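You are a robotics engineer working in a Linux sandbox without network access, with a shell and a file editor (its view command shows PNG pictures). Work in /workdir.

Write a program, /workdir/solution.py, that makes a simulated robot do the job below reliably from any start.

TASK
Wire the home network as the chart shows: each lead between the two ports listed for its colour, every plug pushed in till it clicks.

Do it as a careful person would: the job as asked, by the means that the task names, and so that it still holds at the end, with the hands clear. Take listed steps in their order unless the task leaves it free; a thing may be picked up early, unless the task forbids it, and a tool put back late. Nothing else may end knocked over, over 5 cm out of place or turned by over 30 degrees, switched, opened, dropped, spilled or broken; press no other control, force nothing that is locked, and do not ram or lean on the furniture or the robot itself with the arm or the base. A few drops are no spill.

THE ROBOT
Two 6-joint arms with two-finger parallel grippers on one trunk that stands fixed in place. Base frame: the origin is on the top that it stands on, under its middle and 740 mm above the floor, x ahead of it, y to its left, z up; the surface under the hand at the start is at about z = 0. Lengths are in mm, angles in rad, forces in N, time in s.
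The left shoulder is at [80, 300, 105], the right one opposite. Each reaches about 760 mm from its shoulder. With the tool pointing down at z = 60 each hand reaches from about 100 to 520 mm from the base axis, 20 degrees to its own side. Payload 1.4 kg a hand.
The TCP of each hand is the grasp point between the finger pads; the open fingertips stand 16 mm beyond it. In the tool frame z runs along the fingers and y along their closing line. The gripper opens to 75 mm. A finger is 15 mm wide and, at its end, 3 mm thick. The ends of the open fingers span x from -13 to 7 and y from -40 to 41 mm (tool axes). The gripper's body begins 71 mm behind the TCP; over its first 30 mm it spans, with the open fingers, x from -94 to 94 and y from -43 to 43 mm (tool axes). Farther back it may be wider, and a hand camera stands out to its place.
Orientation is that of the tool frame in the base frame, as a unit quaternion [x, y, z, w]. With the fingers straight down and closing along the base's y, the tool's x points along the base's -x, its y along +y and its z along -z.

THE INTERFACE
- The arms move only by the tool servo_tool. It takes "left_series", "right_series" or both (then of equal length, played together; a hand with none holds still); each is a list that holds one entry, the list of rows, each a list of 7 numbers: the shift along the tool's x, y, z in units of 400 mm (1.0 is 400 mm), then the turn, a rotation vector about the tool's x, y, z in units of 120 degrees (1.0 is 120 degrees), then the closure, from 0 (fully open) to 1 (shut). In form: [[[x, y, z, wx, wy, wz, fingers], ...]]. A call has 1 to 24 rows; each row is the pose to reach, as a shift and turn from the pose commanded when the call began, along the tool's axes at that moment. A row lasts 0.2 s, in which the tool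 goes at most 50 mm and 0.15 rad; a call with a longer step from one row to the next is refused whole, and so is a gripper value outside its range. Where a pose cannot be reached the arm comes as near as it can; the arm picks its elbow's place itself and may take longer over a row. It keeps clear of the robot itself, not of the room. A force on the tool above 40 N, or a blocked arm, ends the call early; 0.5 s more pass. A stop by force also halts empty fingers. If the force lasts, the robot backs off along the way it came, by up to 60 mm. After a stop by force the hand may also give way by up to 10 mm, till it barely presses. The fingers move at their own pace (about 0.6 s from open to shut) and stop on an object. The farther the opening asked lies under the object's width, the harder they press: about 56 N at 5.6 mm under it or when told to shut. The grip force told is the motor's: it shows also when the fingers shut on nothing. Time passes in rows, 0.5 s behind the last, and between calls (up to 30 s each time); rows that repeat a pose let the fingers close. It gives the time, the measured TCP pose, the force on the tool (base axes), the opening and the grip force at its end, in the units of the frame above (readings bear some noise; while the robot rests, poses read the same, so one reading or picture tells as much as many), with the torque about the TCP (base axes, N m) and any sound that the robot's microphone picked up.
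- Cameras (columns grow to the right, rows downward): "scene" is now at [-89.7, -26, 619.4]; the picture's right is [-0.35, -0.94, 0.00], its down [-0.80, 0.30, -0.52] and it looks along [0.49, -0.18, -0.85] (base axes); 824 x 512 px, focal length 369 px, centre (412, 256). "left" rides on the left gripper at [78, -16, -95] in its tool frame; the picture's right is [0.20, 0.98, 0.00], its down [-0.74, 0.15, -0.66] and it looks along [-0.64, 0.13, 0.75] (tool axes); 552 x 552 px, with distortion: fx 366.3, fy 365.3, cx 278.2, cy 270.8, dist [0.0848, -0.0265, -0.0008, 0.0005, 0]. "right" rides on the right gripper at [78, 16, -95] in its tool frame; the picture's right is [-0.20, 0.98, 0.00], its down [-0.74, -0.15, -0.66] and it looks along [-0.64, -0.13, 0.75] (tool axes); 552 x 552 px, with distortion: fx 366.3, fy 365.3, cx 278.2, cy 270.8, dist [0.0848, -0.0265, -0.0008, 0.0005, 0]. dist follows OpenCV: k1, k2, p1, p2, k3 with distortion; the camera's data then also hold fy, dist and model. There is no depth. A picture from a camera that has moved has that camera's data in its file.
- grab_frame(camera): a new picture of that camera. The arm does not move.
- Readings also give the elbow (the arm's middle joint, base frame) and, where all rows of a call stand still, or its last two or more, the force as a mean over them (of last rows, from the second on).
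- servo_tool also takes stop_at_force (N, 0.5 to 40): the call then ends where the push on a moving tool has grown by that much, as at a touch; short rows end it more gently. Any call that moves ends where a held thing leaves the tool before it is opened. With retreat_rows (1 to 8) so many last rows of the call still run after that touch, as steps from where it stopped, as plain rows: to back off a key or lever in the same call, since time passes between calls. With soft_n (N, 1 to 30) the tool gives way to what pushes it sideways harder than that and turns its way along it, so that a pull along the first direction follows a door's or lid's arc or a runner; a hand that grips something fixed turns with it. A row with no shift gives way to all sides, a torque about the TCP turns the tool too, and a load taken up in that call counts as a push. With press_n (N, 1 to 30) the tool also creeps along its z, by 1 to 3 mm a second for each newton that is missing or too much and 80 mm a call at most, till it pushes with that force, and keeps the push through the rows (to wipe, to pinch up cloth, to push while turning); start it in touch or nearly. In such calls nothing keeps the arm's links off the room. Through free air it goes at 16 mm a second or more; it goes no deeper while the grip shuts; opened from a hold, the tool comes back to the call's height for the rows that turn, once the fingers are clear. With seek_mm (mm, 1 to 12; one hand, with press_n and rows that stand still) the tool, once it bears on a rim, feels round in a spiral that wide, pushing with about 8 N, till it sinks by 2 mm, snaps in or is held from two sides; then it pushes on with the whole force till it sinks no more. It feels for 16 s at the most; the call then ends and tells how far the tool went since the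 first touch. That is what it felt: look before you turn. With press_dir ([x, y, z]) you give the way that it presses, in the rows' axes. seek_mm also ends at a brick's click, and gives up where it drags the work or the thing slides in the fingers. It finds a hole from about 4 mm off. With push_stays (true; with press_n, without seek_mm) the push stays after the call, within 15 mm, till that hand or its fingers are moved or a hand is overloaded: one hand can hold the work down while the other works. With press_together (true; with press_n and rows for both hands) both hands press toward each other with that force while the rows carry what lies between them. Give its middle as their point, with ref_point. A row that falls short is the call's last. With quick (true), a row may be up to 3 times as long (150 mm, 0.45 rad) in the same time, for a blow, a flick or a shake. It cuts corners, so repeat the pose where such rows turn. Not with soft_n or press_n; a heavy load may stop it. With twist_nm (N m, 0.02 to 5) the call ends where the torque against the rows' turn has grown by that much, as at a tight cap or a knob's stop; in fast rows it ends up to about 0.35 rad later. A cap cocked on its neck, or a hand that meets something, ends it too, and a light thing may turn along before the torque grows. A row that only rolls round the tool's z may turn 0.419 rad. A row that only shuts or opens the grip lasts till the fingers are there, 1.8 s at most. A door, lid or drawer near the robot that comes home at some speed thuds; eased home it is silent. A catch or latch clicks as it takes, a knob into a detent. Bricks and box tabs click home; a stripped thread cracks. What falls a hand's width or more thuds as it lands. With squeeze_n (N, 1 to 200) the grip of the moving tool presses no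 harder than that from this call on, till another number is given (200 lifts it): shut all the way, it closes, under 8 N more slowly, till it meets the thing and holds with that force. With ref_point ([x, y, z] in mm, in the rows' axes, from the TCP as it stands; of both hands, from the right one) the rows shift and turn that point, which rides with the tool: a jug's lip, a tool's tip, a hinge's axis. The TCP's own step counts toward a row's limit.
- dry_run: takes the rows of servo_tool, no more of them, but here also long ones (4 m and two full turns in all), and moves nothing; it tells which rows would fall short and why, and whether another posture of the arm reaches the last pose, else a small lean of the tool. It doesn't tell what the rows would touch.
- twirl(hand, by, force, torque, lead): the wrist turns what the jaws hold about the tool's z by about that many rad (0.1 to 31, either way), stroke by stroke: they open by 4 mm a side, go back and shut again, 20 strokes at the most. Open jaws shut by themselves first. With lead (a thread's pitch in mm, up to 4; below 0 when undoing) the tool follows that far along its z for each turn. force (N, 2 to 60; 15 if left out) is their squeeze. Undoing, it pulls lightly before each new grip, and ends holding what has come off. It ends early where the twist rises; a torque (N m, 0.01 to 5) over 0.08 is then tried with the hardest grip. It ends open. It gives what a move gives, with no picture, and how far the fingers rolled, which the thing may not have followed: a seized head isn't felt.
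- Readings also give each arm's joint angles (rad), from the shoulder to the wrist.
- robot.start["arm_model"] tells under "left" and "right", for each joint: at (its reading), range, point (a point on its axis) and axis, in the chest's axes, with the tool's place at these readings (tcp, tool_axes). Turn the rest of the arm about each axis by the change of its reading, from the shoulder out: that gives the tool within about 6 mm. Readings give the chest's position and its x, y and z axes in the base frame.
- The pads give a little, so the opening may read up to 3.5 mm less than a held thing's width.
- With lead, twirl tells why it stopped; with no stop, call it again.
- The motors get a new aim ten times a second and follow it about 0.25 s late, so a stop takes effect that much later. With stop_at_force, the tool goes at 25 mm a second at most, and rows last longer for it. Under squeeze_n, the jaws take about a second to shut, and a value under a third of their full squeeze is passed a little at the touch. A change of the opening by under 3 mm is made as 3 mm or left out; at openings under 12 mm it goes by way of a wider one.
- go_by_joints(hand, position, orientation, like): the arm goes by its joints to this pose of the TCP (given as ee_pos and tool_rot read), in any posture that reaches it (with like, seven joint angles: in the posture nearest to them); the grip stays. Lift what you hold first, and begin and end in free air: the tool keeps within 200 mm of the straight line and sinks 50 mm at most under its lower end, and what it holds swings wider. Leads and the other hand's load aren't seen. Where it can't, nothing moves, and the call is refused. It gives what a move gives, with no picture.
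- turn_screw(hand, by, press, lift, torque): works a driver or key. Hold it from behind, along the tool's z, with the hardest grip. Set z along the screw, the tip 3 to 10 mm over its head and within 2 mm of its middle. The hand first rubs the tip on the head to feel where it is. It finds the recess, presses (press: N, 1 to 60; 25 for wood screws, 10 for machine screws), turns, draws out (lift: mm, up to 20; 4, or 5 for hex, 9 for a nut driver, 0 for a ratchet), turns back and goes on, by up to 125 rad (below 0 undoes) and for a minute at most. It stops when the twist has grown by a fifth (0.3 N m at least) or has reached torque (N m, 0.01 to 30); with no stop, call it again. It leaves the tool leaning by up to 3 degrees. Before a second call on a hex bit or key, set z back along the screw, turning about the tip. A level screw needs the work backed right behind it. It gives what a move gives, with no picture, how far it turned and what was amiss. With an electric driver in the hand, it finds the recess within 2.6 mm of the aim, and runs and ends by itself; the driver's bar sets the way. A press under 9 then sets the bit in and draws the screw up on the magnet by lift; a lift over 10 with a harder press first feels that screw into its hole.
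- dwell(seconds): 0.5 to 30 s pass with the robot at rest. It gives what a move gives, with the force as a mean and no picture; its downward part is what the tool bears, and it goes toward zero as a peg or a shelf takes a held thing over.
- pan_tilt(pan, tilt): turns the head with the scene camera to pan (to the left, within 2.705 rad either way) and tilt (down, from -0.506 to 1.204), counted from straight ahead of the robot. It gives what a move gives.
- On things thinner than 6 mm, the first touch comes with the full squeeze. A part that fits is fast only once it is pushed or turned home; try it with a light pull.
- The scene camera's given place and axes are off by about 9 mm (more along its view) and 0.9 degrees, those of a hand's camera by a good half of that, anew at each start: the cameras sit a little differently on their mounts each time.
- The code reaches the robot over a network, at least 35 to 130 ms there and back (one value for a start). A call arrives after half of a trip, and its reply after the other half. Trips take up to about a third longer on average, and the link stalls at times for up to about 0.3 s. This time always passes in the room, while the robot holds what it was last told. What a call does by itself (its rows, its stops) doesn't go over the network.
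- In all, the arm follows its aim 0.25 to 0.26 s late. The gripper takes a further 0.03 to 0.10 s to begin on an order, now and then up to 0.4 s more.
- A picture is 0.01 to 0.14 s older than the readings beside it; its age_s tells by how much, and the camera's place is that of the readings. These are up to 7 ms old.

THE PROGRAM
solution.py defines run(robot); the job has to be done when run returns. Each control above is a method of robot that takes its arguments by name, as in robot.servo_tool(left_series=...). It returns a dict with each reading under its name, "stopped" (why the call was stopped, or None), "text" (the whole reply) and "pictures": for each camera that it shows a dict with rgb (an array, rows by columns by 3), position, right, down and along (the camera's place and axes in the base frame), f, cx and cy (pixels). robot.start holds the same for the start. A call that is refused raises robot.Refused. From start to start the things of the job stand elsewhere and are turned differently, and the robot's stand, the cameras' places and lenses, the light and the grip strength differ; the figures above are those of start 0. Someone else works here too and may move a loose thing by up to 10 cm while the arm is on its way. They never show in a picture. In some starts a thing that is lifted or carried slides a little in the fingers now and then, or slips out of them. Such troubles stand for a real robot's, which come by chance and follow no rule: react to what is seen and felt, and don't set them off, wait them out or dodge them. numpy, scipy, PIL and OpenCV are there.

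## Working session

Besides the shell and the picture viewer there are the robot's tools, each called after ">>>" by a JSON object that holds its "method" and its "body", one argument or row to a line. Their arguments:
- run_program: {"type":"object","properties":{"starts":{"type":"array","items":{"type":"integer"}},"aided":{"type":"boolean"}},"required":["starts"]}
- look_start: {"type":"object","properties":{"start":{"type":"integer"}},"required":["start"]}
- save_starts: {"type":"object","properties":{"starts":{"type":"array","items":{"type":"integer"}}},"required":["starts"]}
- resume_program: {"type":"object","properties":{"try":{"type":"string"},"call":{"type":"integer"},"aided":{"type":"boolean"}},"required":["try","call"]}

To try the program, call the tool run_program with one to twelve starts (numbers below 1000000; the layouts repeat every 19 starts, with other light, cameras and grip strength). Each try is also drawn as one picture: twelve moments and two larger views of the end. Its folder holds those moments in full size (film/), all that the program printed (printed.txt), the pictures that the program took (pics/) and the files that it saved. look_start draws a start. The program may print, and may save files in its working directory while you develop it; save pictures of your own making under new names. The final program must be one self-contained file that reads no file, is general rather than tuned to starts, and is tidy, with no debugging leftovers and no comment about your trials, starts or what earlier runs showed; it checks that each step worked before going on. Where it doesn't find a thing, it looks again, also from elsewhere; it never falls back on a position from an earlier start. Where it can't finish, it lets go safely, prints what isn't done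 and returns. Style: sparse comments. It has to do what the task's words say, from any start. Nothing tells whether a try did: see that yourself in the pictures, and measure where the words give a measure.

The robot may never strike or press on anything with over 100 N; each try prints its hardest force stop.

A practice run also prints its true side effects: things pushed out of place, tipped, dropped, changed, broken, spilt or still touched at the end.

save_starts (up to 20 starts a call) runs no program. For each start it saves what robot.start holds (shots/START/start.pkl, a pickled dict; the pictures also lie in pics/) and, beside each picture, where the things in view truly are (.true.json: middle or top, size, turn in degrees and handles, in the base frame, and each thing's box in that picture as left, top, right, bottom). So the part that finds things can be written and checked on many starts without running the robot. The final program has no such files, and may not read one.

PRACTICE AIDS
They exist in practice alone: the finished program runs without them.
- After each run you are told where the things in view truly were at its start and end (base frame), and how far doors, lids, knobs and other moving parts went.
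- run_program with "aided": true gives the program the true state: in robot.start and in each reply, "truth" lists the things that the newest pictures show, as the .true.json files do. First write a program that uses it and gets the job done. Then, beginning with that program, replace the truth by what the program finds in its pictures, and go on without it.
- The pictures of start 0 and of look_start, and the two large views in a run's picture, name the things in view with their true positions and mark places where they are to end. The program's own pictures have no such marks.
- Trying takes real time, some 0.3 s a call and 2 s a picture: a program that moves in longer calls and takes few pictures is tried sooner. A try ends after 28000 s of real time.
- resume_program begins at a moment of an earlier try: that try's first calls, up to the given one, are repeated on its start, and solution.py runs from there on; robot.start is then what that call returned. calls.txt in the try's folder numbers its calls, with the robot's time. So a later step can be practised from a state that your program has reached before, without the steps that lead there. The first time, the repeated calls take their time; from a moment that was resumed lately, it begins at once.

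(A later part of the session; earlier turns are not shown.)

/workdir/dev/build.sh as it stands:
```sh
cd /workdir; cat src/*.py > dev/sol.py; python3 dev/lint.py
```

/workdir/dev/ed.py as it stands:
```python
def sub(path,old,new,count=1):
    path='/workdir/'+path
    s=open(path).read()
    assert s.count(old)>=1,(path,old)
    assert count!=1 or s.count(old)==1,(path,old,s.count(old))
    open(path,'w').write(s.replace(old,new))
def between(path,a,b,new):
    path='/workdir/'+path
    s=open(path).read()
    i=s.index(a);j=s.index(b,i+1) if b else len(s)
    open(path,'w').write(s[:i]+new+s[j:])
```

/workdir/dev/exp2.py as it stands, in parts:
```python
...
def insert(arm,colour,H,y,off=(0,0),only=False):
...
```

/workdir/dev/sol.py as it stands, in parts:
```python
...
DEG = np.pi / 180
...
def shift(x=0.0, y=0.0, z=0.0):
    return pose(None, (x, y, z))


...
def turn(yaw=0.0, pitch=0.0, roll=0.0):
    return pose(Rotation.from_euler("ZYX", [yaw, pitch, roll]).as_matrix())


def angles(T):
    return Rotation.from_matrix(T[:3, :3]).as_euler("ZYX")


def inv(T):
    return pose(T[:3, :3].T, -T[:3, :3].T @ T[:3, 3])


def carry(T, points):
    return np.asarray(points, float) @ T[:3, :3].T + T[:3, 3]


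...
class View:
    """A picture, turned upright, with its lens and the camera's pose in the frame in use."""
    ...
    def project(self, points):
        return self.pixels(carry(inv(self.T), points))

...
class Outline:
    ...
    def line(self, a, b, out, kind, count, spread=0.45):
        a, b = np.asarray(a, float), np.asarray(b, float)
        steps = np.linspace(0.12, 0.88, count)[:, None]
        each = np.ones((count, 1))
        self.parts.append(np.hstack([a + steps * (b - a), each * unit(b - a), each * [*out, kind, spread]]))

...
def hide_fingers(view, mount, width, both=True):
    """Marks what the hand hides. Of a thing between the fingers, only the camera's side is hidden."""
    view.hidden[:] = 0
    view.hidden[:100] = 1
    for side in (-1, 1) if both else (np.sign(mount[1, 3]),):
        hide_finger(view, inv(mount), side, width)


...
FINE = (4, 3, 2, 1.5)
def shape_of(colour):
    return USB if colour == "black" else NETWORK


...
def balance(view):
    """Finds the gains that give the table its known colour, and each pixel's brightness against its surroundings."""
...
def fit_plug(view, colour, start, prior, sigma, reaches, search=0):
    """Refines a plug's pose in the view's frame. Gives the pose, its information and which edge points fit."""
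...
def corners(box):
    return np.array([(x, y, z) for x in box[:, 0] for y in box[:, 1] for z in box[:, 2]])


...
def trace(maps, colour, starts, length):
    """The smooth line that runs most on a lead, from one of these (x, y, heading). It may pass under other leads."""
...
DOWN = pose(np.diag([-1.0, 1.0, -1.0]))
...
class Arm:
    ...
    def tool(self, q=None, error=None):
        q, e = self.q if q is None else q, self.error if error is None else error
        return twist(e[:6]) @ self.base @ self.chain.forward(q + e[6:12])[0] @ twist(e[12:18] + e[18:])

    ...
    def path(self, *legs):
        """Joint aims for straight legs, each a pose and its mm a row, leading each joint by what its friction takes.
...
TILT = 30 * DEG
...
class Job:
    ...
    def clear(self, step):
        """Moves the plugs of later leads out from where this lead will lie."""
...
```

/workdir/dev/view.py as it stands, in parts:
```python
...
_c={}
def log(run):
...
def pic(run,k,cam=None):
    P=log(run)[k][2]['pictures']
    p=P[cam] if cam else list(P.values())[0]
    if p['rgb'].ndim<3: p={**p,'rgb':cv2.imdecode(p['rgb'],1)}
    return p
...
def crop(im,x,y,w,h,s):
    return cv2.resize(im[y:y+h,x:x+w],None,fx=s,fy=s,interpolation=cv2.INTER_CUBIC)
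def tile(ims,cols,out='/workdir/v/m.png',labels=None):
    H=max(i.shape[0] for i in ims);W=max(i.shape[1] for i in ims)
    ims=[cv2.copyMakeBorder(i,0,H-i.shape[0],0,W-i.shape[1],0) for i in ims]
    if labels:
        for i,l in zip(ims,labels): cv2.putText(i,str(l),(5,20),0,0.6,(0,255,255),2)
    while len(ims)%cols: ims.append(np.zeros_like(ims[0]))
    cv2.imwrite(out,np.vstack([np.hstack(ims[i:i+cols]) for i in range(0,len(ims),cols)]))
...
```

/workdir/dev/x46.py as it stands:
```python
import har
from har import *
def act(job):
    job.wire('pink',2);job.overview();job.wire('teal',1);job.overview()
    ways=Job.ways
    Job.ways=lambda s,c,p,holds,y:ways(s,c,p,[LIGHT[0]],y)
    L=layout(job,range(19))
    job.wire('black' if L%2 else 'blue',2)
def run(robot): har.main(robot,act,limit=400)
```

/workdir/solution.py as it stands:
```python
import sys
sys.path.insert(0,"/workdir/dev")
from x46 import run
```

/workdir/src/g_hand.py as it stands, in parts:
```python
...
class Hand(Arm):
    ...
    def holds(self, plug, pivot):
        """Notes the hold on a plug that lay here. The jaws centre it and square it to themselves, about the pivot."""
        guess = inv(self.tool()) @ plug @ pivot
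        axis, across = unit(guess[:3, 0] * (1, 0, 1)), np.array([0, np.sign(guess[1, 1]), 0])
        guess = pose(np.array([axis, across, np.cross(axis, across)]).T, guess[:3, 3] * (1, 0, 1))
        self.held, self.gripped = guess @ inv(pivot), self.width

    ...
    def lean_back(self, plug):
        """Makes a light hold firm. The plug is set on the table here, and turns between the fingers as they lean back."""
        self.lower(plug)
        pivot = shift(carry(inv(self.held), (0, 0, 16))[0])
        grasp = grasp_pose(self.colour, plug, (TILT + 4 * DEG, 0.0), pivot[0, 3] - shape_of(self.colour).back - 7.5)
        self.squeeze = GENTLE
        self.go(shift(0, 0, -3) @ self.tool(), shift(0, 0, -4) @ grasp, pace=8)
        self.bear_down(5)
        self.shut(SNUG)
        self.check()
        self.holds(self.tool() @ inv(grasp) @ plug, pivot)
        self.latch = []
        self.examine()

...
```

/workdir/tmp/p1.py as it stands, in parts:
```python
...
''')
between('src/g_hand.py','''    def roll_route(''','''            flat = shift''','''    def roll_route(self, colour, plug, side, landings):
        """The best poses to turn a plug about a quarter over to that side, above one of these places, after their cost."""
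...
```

View /workdir/v/m.png

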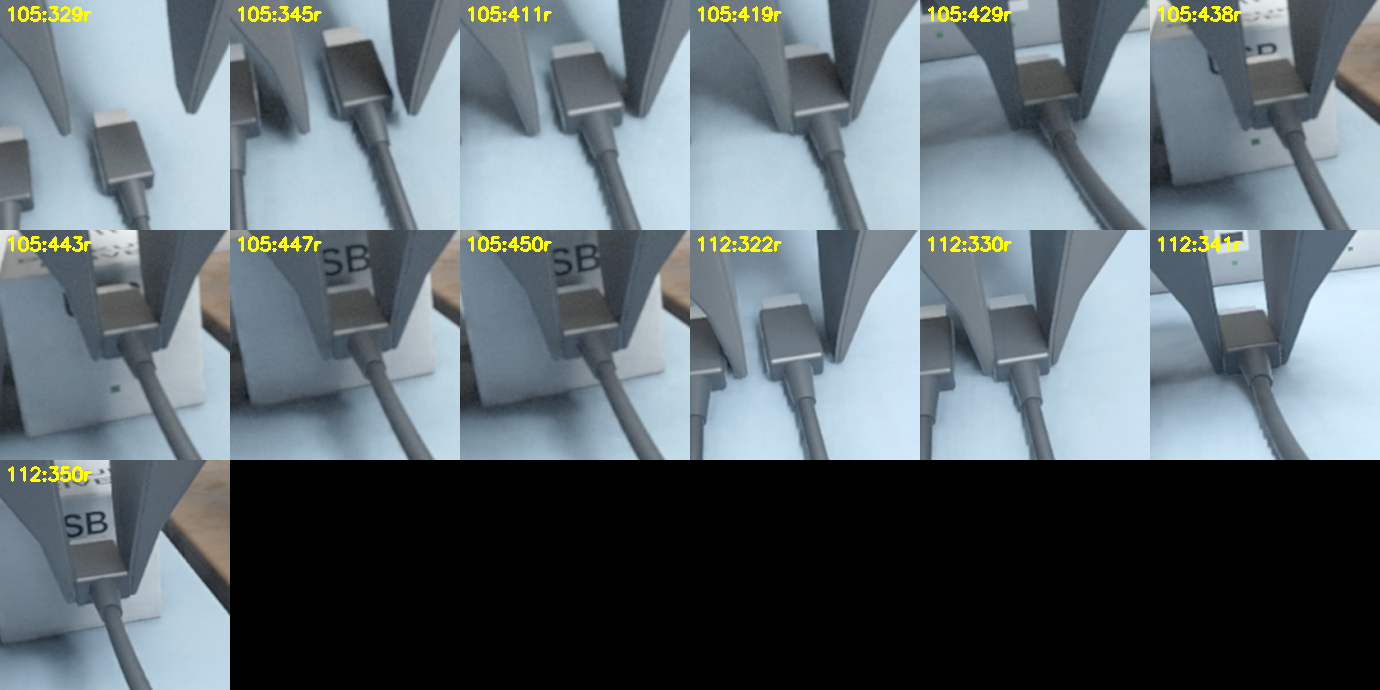

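```bash
cd /workdir/dev && cat pf.py; grep -h -B6 -A14 "plug_in R backup" ../runs/045_start105/trace.txt | cut -c1-150 | head -40; grep -h -A14 "plug_in R backup" ../runs/046_start112/trace.txt | cut -c1-150 | head -16
```

```text
# python3 pf.py cols size RUN:k:k ... : the last hand picture at or before k, cropped, with the last fit on it (env H half size, G gamma)
from view import *
import view
from sol import *
cols,size=int(sys.argv[1]),int(sys.argv[2]);ims=[];lab=[];H=int(os.environ.get('H',130));G=float(os.environ.get('G',1))
for a in sys.argv[3:]:
    run,*ks=a.split(':');run=run if '_' in run else os.environ.get('R',sorted(glob.glob('/workdir/runs/*'))[-1].split('/')[-1][:3])+'_start'+run;L=log(run)
    for k in map(int,ks):
        while L[k][0]!='grab_frame' or L[k][1]['camera']=='scene': k-=1
        v=View(pic(run,k));F=[e[2] for e in L[k:k+300] if e[0]=='plug' and e[1]==k];F=[f for f in F if f.get('final')] or F
        cx=276+(-6 if L[k][1]['camera']=='left' else 6);cy=min(340,552-H);s=size/2/H;cx=min(max(cx,H),552-H)
        im=crop(np.uint8(255*(v.rgb[...,::-1]/255)**G),cx-H,cy-H,2*H,2*H,s)
        if F and not os.environ.get('N'):
            f=F[-1];v.T=f['T'];sh=shape_of(f['colour'])
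            for box in(sh.nose_box,sh.body_box):
                p=(v.project(carry(f['P'],corners(box)))-(cx-H,cy-H)+0.5)*s
                for i,j in((1,3),(3,7),(7,5),(5,1),(0,1),(2,3),(0,2)): cv2.line(im,tuple(np.int32(p[i]*16)),tuple(np.int32(p[j]*16)),(0,255,255),1,cv2.LINE_AA,4)
        ims.append(im);lab.append(f'{run[9:]}:{k}')
    view._c.clear()
tile(ims,cols,labels=lab)
1413  963    fingers -> (3,False,-2.25,22.30,1.16) 
1418  963    latch_up -> 0.36 
1421  991    shut R 4 -> None w 15.5 z 3.2
1423  994    shut R 20 -> None w 15.1 z 3.2
1427  994    refit R -> (<-115.6 -299.7 2.2 | 21 -1 0>,0.87) held <34.5 0.5 0.6 | 0 -4 -0>
1427  994    latch_up -> 0.49 
1429  998   plug_in R backup USB
1433  998    refit R -> (<-17.9 -468.9 39.7 | -0 1 0>,0.90) held <34.6 0.5 0.3 | -0 -3 -0>
1436  998     offset R backup USB -> [-4.02 -0.89 11.66] 
1437 1005    gauge R backup USB -> None held <39.3 -0.1 -1.4 | -0 -3 -0>
1440 1005    offset R backup USB -> [1.27 -1.18 -0.16] 
1441 1011    rock R backup USB 12 4 2 0 -> True -239.0
1443 1011    offset R backup USB -> [5.53 -0.14 0.46] 
1444 1016    rock R backup USB 18 6.10 3 4 -> True -361.0 snap
1447 1020  plug_end black 0
1447 1020   locate black
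1450 1020    overview  -> None k=1449
1450 1020    cord black -> . 294 [-154.74 -662.06]
1453 1020    look R -> . NOT PLACED
1480 1020   locate -> (<-115.1 -298.9 -1.7 | 72 0 6>) 
1480 1020   pick R black <-115.1 -298.9 -1.7 | 72 0 6> (0.52,0.00) True
 348  255   plug_in R backup USB
 353  255    refit R -> (<-16.5 -471.0 43.4 | -0 0 -0>,0.34) held <21.3 -0.2 9.4 | 0 -4 -0>
 356  255     offset R backup USB -> [-6.01 -2.10 13.08] 
 357  262    gauge R backup USB -> None held <28.1 -0.9 7.1 | 0 -4 -0>
 360  262    offset R backup USB -> [1.03 -1.97 0.14] 
 361  268    rock R backup USB 12 4 2 0 -> True -239.0
 363  268    offset R backup USB -> [4.56 -0.71 -1.06] 
 364  272    rock R backup USB 18 6.10 3 4 -> True -358.0 snap
 367  277  plug_end black 0
 367  277   locate black
 369  277     cord black -> . 294 [-28.00 -479.80] [-130.25 -386.47]
 370  277    overview  -> None k=369
 370  277    cord black -> . 294 [-28.00 -479.80] [-130.25 -386.47]
 430  277     cord black -> . 294 [-28.00 -479.80] [-130.51 -386.63]
 431  277    overview  -> None k=430
```

```bash
cd /workdir/dev && grep -h -E "refit|gauge" ../runs/046_start{108,113}/trace.txt | tail -22 | cut -c1-130; R=046 G=0.55 H=80 python3 pf.py 4 340 045_start105:1427:1433 105:421:432:441 112:333:344:353
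```

```text
 376  252    refit R -> (<-18.1 -465.6 38.9 | -0 -0 1>,0.34) held <26.3 -0.3 2.8 | 0 3 0>
 380  259    gauge R backup USB -> None held <27.9 -0.4 2.2 | 0 3 0>
 477  343    refit R -> (<-85.8 -366.7 4.0 | 1 1 -0>,0.70) held <23.6 0.3 14.0 | 0 -22 -0>
 488  358    refit R -> (<-61.0 -386.5 9.0 | 0 -4 -0>,0.56) held <28.5 0.2 6.5 | 0 1 0>
 497  364    refit R -> (<-18.2 -465.2 39.5 | -0 1 1>,0.31) held <28.6 0.4 6.4 | 1 1 0>
 501  371    gauge R backup USB -> None held <28.6 0.4 6.4 | 1 1 0>
 171   73    refit R -> (<-84.6 -243.4 6.3 | 2 -1 -0>,0.91) held <29.8 0.1 3.1 | 0 -1 -0>
 179   80    refit R -> (<-15.7 -45.6 43.3 | 0 -1 -0>,0.94) held <29.9 -0.0 3.1 | 0 -2 -0>
 183   87    gauge R switch 6 -> None held <31.3 -0.2 2.5 | 0 -2 -0>
 242  132    refit R -> (<-97.3 -273.2 5.7 | -61 1 -0>,0.97) held <22.2 -0.0 4.4 | 0 1 -0>
 250  138    refit R -> (<-16.5 -297.0 42.0 | 0 -0 1>,0.86) held <22.0 -0.2 4.5 | -0 1 -0>
 254  144    gauge R panel E -> None held <22.5 -0.3 4.3 | -0 1 -0>
 312  207    refit R -> (<-78.3 -461.3 6.7 | -12 -1 -0>,0.89) held <32.6 0.1 5.4 | -0 -1 -0>
 320  215    refit R -> (<-16.7 -110.9 41.4 | -0 1 -0>,0.86) held <32.9 -0.0 5.4 | -1 -1 -0>
 324  222    gauge R switch 8 -> None held <35.1 -0.3 4.5 | -1 -1 -0>
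 365  256    refit R -> (<-68.3 -368.7 4.6 | 11 1 0>,0.58) held <24.0 -0.2 12.9 | -0 -21 0>
 376  270    refit R -> (<-68.5 -368.7 5.9 | -0 -2 -0>,0.42) held <26.8 -0.1 2.0 | 0 4 0>
 385  275    refit R -> (<-18.2 -464.9 39.9 | -0 2 1>,0.45) held <26.7 -0.1 1.5 | 0 5 0>
 389  282    gauge R backup USB -> None held <26.7 -0.1 1.5 | 0 5 0>
 535  374    refit R -> (<-61.5 -370.4 17.4 | -4 -6 1>,0.74) held <24.9 -0.5 13.3 | -0 -24 0>
 546  388    refit R -> (<-110.6 -383.8 5.6 | -0 -1 0>,0.48) held <27.4 -0.3 1.4 | 0 4 0>
 555  394    refit R -> (<-17.6 -468.5 40.6 | 0 1 1>,0.42) held <27.3 -0.4 1.2 | 0 5 0>
```

View /workdir/v/m.png

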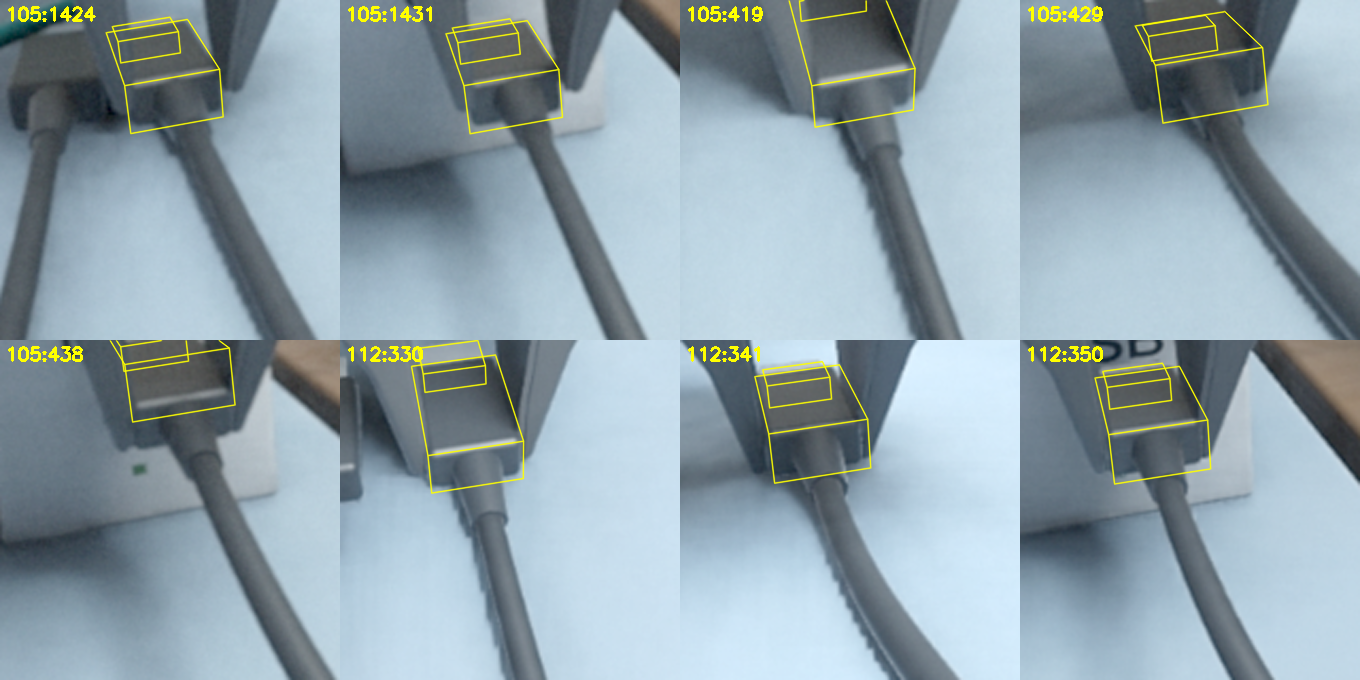

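```bash
cd /workdir/dev && sed -n 1,40p view.py; grep -n "def fit_plug" -A50 ../src/d_plugs.py | cut -d- -f2-; grep -n "^FINE\|^LYING" ../src/*.py
```

```text
import cv2,numpy as np,sys,glob,pickle
import os
_c={}
def log(run):
    if run not in _c:
        L=[]
        for name in sorted(glob.glob(sorted(glob.glob(f'/workdir/runs/{run}*'),key=len)[0]+'/log*.pkl')):
            f=open(name,'rb');part=[]
            try:
                while 1: part.append(pickle.load(f))
            except (EOFError,pickle.UnpicklingError): pass
            at=next((e[1]-i+1 for i,e in enumerate(part) if i and e[0]=='note' and isinstance(e[1],int) and part[i-1][0]=='grab_frame'),len(L))
            L+=[('gap',{},{})]*(at-len(L))+part
        _c[run]=L
    return _c[run]
def pic(run,k,cam=None):
    P=log(run)[k][2]['pictures']
    p=P[cam] if cam else list(P.values())[0]
    if p['rgb'].ndim<3: p={**p,'rgb':cv2.imdecode(p['rgb'],1)}
    return p
def img(run,k,cam=None):
    im=pic(run,k,cam)['rgb'][:,:,::-1]
    return np.ascontiguousarray(im[::-1,::-1] if im.shape[0]==552 else im)
def crop(im,x,y,w,h,s):
    return cv2.resize(im[y:y+h,x:x+w],None,fx=s,fy=s,interpolation=cv2.INTER_CUBIC)
def tile(ims,cols,out='/workdir/v/m.png',labels=None):
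    H=max(i.shape[0] for i in ims);W=max(i.shape[1] for i in ims)
    ims=[cv2.copyMakeBorder(i,0,H-i.shape[0],0,W-i.shape[1],0) for i in ims]
    if labels:
        for i,l in zip(ims,labels): cv2.putText(i,str(l),(5,20),0,0.6,(0,255,255),2)
    while len(ims)%cols: ims.append(np.zeros_like(ims[0]))
    cv2.imwrite(out,np.vstack([np.hstack(ims[i:i+cols]) for i in range(0,len(ims),cols)]))
if __name__=='__main__':
    run=sys.argv[1];cols=int(sys.argv[2]);sc=float(sys.argv[3]);ks=[]
    for a in sys.argv[4:]:
        if '-' in a: lo,hi=map(int,a.split('-')); ks+=[k for k in range(lo,min(hi+1,len(log(run)))) if log(run)[k][2].get('pictures')]
        else: ks.append(int(a))
    ims=[img(run,k) for k in ks]
    ims=[cv2.resize(i,None,fx=sc*552/i.shape[1],fy=sc*552/i.shape[1],interpolation=cv2.INTER_AREA) for i in ims]
    tile(ims,cols,labels=ks)
146:def fit_plug(view, colour, start, prior, sigma, reaches, search=0):
    """Refines a plug's pose in the view's frame. Gives the pose, its information and which edge points fit."""
    shape, respond, back = shape_of(colour), plug_response(colour), inv(view.T)
    T = back @ start
    if search:
        T = best_shift(view, T, plug_outline(shape, T), respond, search)
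    T, info, _, good = fit_outline(view, T, lambda T: plug_outline(shape, T), respond, back @ prior, sigma, reaches,
                                   shift(-22))
    return view.T @ T, info, good


def grounded(view, colour, plug, floor=0.0):
    """One picture tells a plug's distance poorly. Where it seems to be about on the table or under it, it is on it."""
    rest = floor + shape_of(colour).rest
    if middle_of(plug)[2] > rest + 1.5:
        return plug
    nose, rear = view.on_plane(view.project(carry(plug, [(-4, 0, 0), (-40, 0, 0)])), rest)
    return shift(*view.on_plane(view.project(middle_of(plug)), rest)[0]) @ turn(np.arctan2(*(nose - rear)[1::-1])) @ shift(22)


def fit_close(view, colour, plug, on_side):
    """Fits the plug that lies between the open fingers."""
    shape = shape_of(colour)
    roll, floor = turn(0, 0, on_side * 90 * DEG), on_side * (shape.body[1] / 2 - shape.rest)
    plug = (grounded(view, colour, plug, floor) if on_side else plug) @ roll
    plug = fit_plug(view, colour, plug, plug, (2, 2, 2, 0.03, 0.02, 0.04), (6,) + FINE, 10)[0]
    return grounded(view, colour, plug @ inv(roll), floor)


def fit_lying(view, colour, plug):
    """Fits a loose plug near this pose. Cords may prop up its rear, its nose or all of it, or tip it over."""
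    shape = shape_of(colour)
    plug, _, good = fit_plug(view, colour, plug, plug, LYING, (6,) + FINE, 18)
    best = (1.15 * good.sum(), plug, good)
    lies = [(0, 6, 0), (10, 2.5, 0), (20, 6, 0), (10, 8, 0), (-10, 3, 0), (30, 9, 0), (0, 13, 0)]
    lies += [(0, 4, 45), (0, 4, -45)] + [(0, 4, 90)] * (shape is USB)
    for pitch, rise, roll in lies if good.sum() < 0.8 * len(good) else []:
        middle = view.on_plane(view.project(middle_of(plug)), shape.rest + rise)[0]
        T = shift(*middle) @ turn(heading(plug), pitch * DEG, roll * DEG) @ shift(22)
        T, _, good = fit_plug(view, colour, T, T, LYING, (6,) + FINE, 24)
        best = max(best, (good.sum() / (1.1 if roll else 1), T @ turn(0, 0, -roll * DEG), good), key=lambda fit: fit[0])
    return grounded(view, colour, best[1]), best[2]


def plug_probes(shape):
    """Spots in and around a lying plug: its body, boot and nose, and the space beside them and ahead."""
    def grid(xs, ys, z):
        return np.array([(x, y, z) for x in xs for y in ys], float)

    nose, wide = shape.nose[0], shape.body[1] / 2
    return [grid(np.linspace(shape.back + 2, -nose - 2, 5), (2.2 - wide, 0, wide - 2.2), 1),
../src/d_plugs.py:28:LYING = (4, 4, 2.5, 0.06, 0.04, 0.15)
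../src/d_plugs.py:29:FINE = (4, 3, 2, 1.5)
```

```bash
cd /workdir/dev && cat > an54.py <<'EOF'
# pitch search for held plugs: run, after LEAN and at the port
from view import *
import view as V,re
from sol import *
def heldview(run,k):
    L=log(run)
    while L[k][0]!='note': k-=1
    n=L[k][2];v=View(pic(run,L[k][1]));v.T=n['T'];hide_fingers(v,n['mount'],n['width']);balance(v);hide_fingers(v,n['mount'],n['width'],False)
    v.tool=v.T@inv(n['mount']);return v,n
def pitch(held): return angles(turn(0,-TILT)@DOWN@shift(-5,0,-16)@held)[1]/DEG
def draw(v,colour,T,H=70,size=230):
    cx,cy=276,300;s=size/2/H
    im=crop(np.uint8(255*(v.rgb[...,::-1]/255)**0.6),cx-H,cy-H,2*H,2*H,s);sh=shape_of(colour)
    for box in(sh.nose_box,sh.body_box):
        p=(v.project(carry(T,corners(box)))-(cx-H,cy-H)+0.5)*s
        for i,j in((1,3),(3,7),(7,5),(5,1),(0,1),(2,3),(0,2)): cv2.line(im,tuple(np.int32(p[i]*16)),tuple(np.int32(p[j]*16)),(0,255,255),1,cv2.LINE_AA,4)
    return im
if __name__=='__main__':
  ims=[];lab=[]
  for d in sorted(glob.glob('/workdir/runs/046_*')):
    run=d.split('/')[-1];lean=0
    for l in open(d+'/trace.txt'):
        w=l.split()
        if w[2]=='pick' and w[3] in 'LR': colour=w[4];lean=0
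        if w[2]=='lean_back' and w[3]!='->': lean=2
        if w[2]=='refit' and lean:
            lean-=1
            v,n=heldview(run,int(w[0]));held=n['held'];out=[]
            if n['width']<12.2: continue
            piv=shift(*carry(inv(held),(0,0,12))*(1,0,0))
            for dp in (0,-5,-10,-15,-20):
                g=v.tool@held@piv@turn(0,dp*DEG)@inv(piv)
                T,_,good=fit_plug(v,colour,g,g,(3,0.3,3,0.01,0.05,0.012),(6,)+FINE,16)
                out.append((good.sum(),len(good),T))
            print(run[9:],w[0],colour,'prior %.0f'%pitch(held),' | '.join('%d/%d p%.0f'%(a,b,pitch(inv(v.tool)@T)) for a,b,T in out),'  was',l.split(',')[-1][:4])
            ims.append(draw(v,colour,max(out,key=lambda o:o[0])[2]));lab.append(run[9:]+':'+w[0])
    V._c.clear()
  tile(ims[:24],6,labels=lab)
EOF
python3 an54.py
```

```text
103 492 blue prior 4 18/27 p4 | 18/27 p4 | 18/28 p4 | 18/28 p3 | 16/32 p-23   was 0.67
103 498 blue prior 4 24/27 p4 | 24/28 p3 | 24/28 p3 | 22/28 p3 | 7/32 p-15   was 0.78
104 465 blue prior 0 28/30 p-2 | 28/30 p-2 | 25/30 p-3 | 25/30 p-3 | 15/34 p-15   was 0.80
105 367 black prior 4 9/30 p10 | 9/30 p-2 | 9/30 p-5 | 8/31 p-11 | 7/31 p-16   was 0.23
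105 376 black prior 4 8/31 p5 | 6/31 p0 | 4/31 p-9 | 4/31 p-11 | 6/31 p-20   was 0.54
105 432 black prior 4 12/32 p4 | 7/31 p5 | 13/32 p-3 | 11/31 p-11 | 12/32 p-17   was 0.47
105 441 black prior 4 2/30 p4 | 14/32 p-4 | 13/32 p-6 | 12/32 p-11 | 5/31 p-17   was 0.45
106 449 blue prior 4 14/28 p-4 | 25/30 p-11 | 25/30 p-12 | 25/30 p-12 | 25/30 p-12   was 0.76
106 455 blue prior -12 22/30 p-12 | 22/30 p-12 | 22/31 p-13 | 23/32 p-13 | 8/33 p-38   was 0.73
108 367 black prior 4 15/32 p3 | 16/32 p-8 | 15/32 p-8 | 16/32 p-8 | 8/32 p-16   was 0.22
108 376 black prior 4 2/32 p4 | 18/32 p-6 | 17/32 p-6 | 18/32 p-8 | 8/32 p-16   was 0.34
108 488 black prior 4 16/32 p2 | 21/32 p-6 | 20/32 p-6 | 20/32 p-6 | 20/32 p-6   was 0.56
108 497 black prior 1 13/32 p-5 | 14/32 p-5 | 14/32 p-5 | 16/32 p-5 | 14/32 p-6   was 0.31
109 397 blue prior 4 25/31 p-9 | 28/31 p-10 | 29/32 p-10 | 29/32 p-11 | 29/32 p-11   was 0.91
109 405 blue prior -10 28/33 p-11 | 29/33 p-11 | 29/33 p-12 | 30/33 p-13 | 25/33 p-16   was 0.85
109 491 blue prior 4 8/28 p4 | 24/34 p-12 | 24/34 p-12 | 27/35 p-13 | 27/35 p-13   was 0.29
110 354 blue prior 4 9/23 p4 | 26/30 p-12 | 26/30 p-12 | 26/30 p-12 | 25/30 p-13   was 0.26
110 363 blue prior 4 25/31 p-12 | 23/31 p-12 | 23/31 p-13 | 23/31 p-13 | 23/31 p-13   was 0.74
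110 445 blue prior 4 18/33 p8 | 20/33 p8 | 8/36 p-12 | 11/36 p-13 | 15/37 p-19   was 0.62
110 454 blue prior 7 15/32 p8 | 16/33 p8 | 9/36 p-4 | 10/37 p-10 | 9/37 p-10   was 0.47
111 472 blue prior 4 11/30 p-1 | 26/32 p-13 | 26/32 p-14 | 26/32 p-14 | 26/32 p-14   was 0.81
111 500 blue prior -1 17/26 p1 | 17/26 p1 | 21/28 p-2 | 21/28 p-2 | 11/32 p-17   was 0.63
112 344 black prior 4 11/32 p3 | 17/32 p-4 | 16/32 p-5 | 20/32 p-5 | 6/32 p-16   was 0.62
112 353 black prior -4 10/32 p-4 | 9/32 p-9 | 12/32 p-15 | 11/32 p-18 | 12/32 p-24   was 0.34
112 617 black prior 4 24/32 p-4 | 23/32 p-5 | 24/32 p-5 | 24/32 p-6 | 22/32 p-11   was 0.75
112 625 black prior -5 23/32 p-6 | 23/32 p-7 | 23/32 p-7 | 11/32 p-19 | 11/32 p-24   was 0.72
113 376 black prior 4 9/31 p4 | 14/31 p-3 | 13/31 p-4 | 14/31 p-5 | 6/31 p-15   was 0.42
113 385 black prior 4 5/31 p2 | 11/31 p-1 | 11/31 p-8 | 12/31 p-14 | 13/31 p-13   was 0.45
113 546 black prior 4 10/31 p1 | 13/32 p1 | 16/31 p-5 | 15/31 p-8 | 6/32 p-16   was 0.48
113 555 black prior 4 8/31 p5 | 18/31 p-15 | 20/31 p-16 | 20/31 p-16 | 20/31 p-16   was 0.42
97 436 blue prior 0 28/31 p-0 | 28/31 p-1 | 28/31 p-1 | 14/33 p-11 | 14/35 p-16   was 0.87
```

View /workdir/v/m.png

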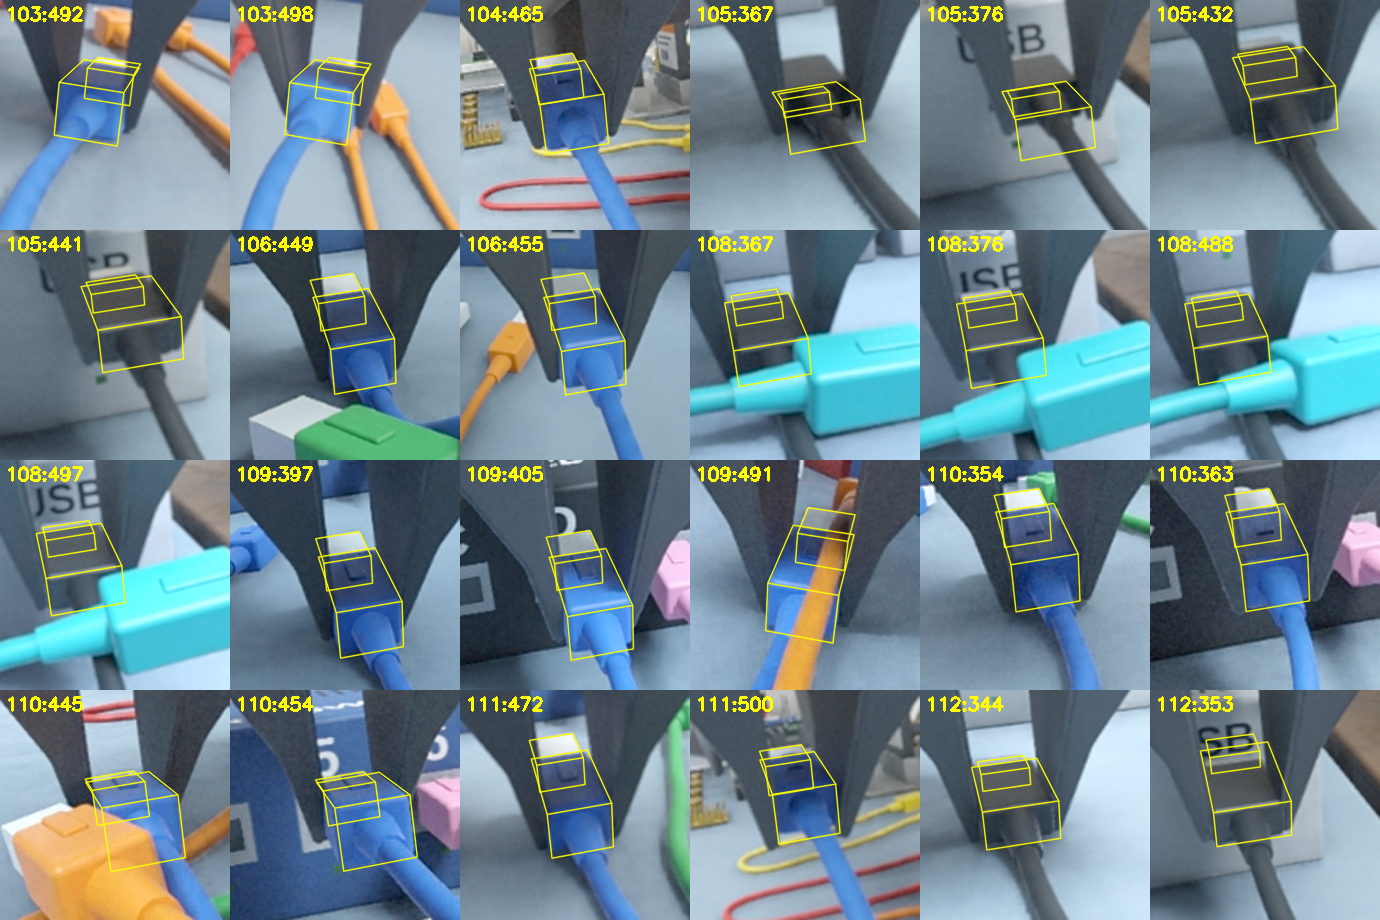

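```bash
cd /workdir && cat > /tmp/e1.py <<'EOF'
import sys; sys.path.insert(0,'/workdir/dev')
from ed import *
sub('src/g_hand.py','''        self.holds(self.tool() @ inv(grasp) @ plug, pivot)
''','''        # It stops turning with its nose still a little off the table.
        self.holds(self.tool() @ inv(grasp) @ plug @ pivot @ turn(0, -10 * DEG) @ inv(pivot), pivot)
''')
EOF
python3 /tmp/e1.py && sh dev/build.sh; cat dev/sc.py; for s in 96 97 103 104 105 106 108 109 110 111 112 113; do for r in 045 046; do awk -v s=$s -v r=$r '/plug_in . switch 8/{f=1} f&&/overview/{print r,s,$1; exit}' runs/${r}_start$s/trace.txt; done; done | sort | tr '\n' ';'
```

```text
# python3 sc.py cols RUN[:from[:to[:step]]]... : the table from the scene camera at each overview (env Y="left right")
from view import *
import view
from sol import View
cols=int(sys.argv[1]);ims=[];lab=[]
Y=list(map(float,os.environ.get('Y','400 -540').split()));s=1380/cols/(Y[0]-Y[1])
x,y=np.meshgrid(np.arange(40,-350,-1/s),np.arange(Y[0],Y[1],-1/s),indexing='ij')
for a in sys.argv[2:]:
    run,*r=a.split(':');run=run if '_' in run else os.environ.get('R','037')+'_start'+run;L=log(run);r=list(map(int,r))+[0,99999,1][len(r):]
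    head=next(e[2]['T'] for e in L if e[0]=='note' and isinstance(e[1],str))
    for k in [k for k in range(r[0],min(r[1],len(L))) if L[k][0]=='grab_frame' and L[k][1]['camera']=='scene'][::r[2]]:
        v=View(pic(run,k));v.T=head;uv=v.project(np.dstack([x,y,0*x+4])).astype(np.float32)
        ims.append(np.clip(cv2.remap(v.rgb,uv,None,cv2.INTER_CUBIC),0,255)[...,::-1].astype(np.uint8));lab.append(f'{run[9:]}:{k}')
    view._c.clear()
tile(ims,cols,labels=lab)
045 103 862;045 104 1058;045 105 1268;045 106 999;045 108 1406;045 109 741;045 110 1102;045 111 686;045 112 798;045 113 771;045 96 2324;045 97 695;046 103 328;046 104 312;046 105 313;046 106 317;046 108 331;046 109 341;046 110 302;046 111 376;046 112 303;046 113 337;046 96 314;046 97 307;
```

```bash
cd /workdir/dev && A=$(for r in 045 046; do for s in 96 97 103 104 105 106 108 109 110 111 112 113; do awk -v s=$s -v r=$r '/plug_in . switch 8/{f=1} f&&/overview/{print r"_start"s":"$1-3":"$1+1; exit}' ../runs/${r}_start$s/trace.txt; done; done); Y="-40 -540" python3 sc.py 6 $A
```

```text
(no output)
```

View /workdir/v/m.png

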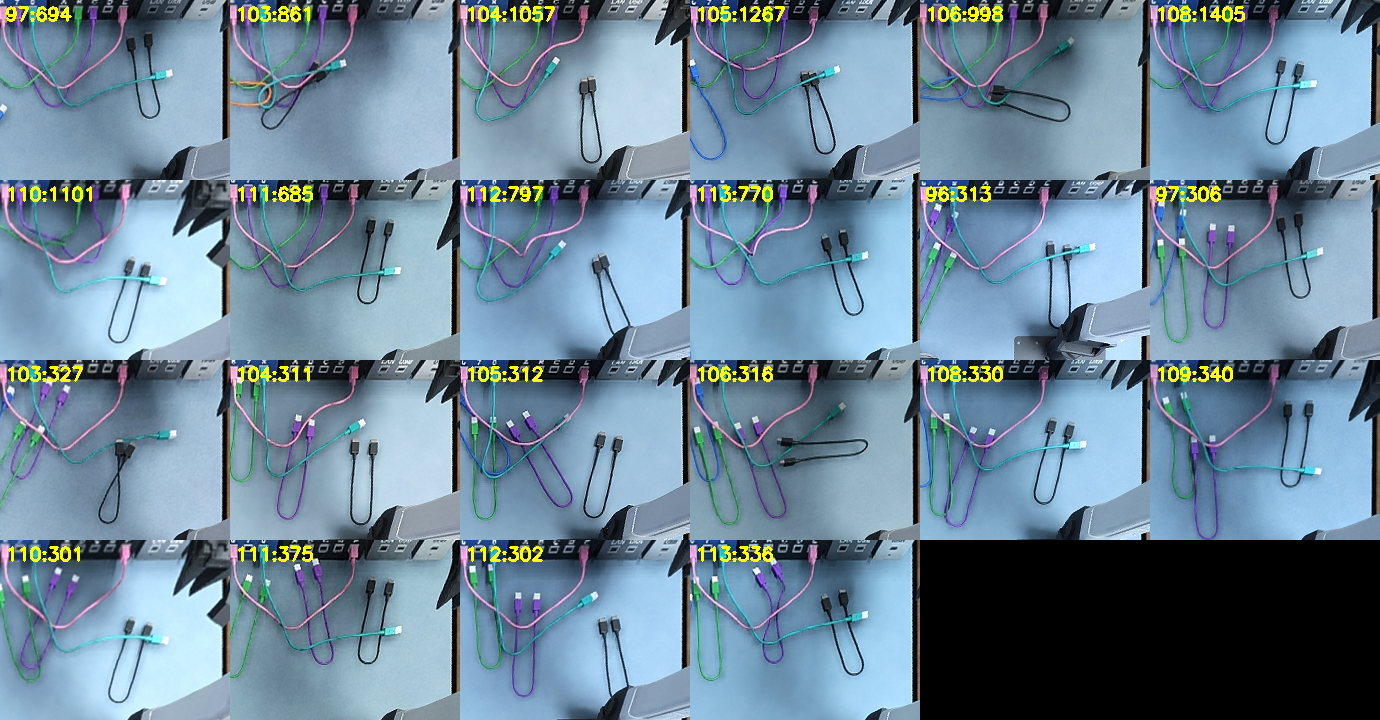

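```bash
cd /workdir && cp -r src dev/src_old12 && printf 'import sys\nsys.path.insert(0,"/workdir/dev")\nimport har\ndef run(robot): har.main(robot,limit=3000)\n' > solution.py; df -h /workdir | tail -1; du -sh runs
```

```text
/dev/vda        252G  9.2G   72G  12% /
7.1G	runs
```

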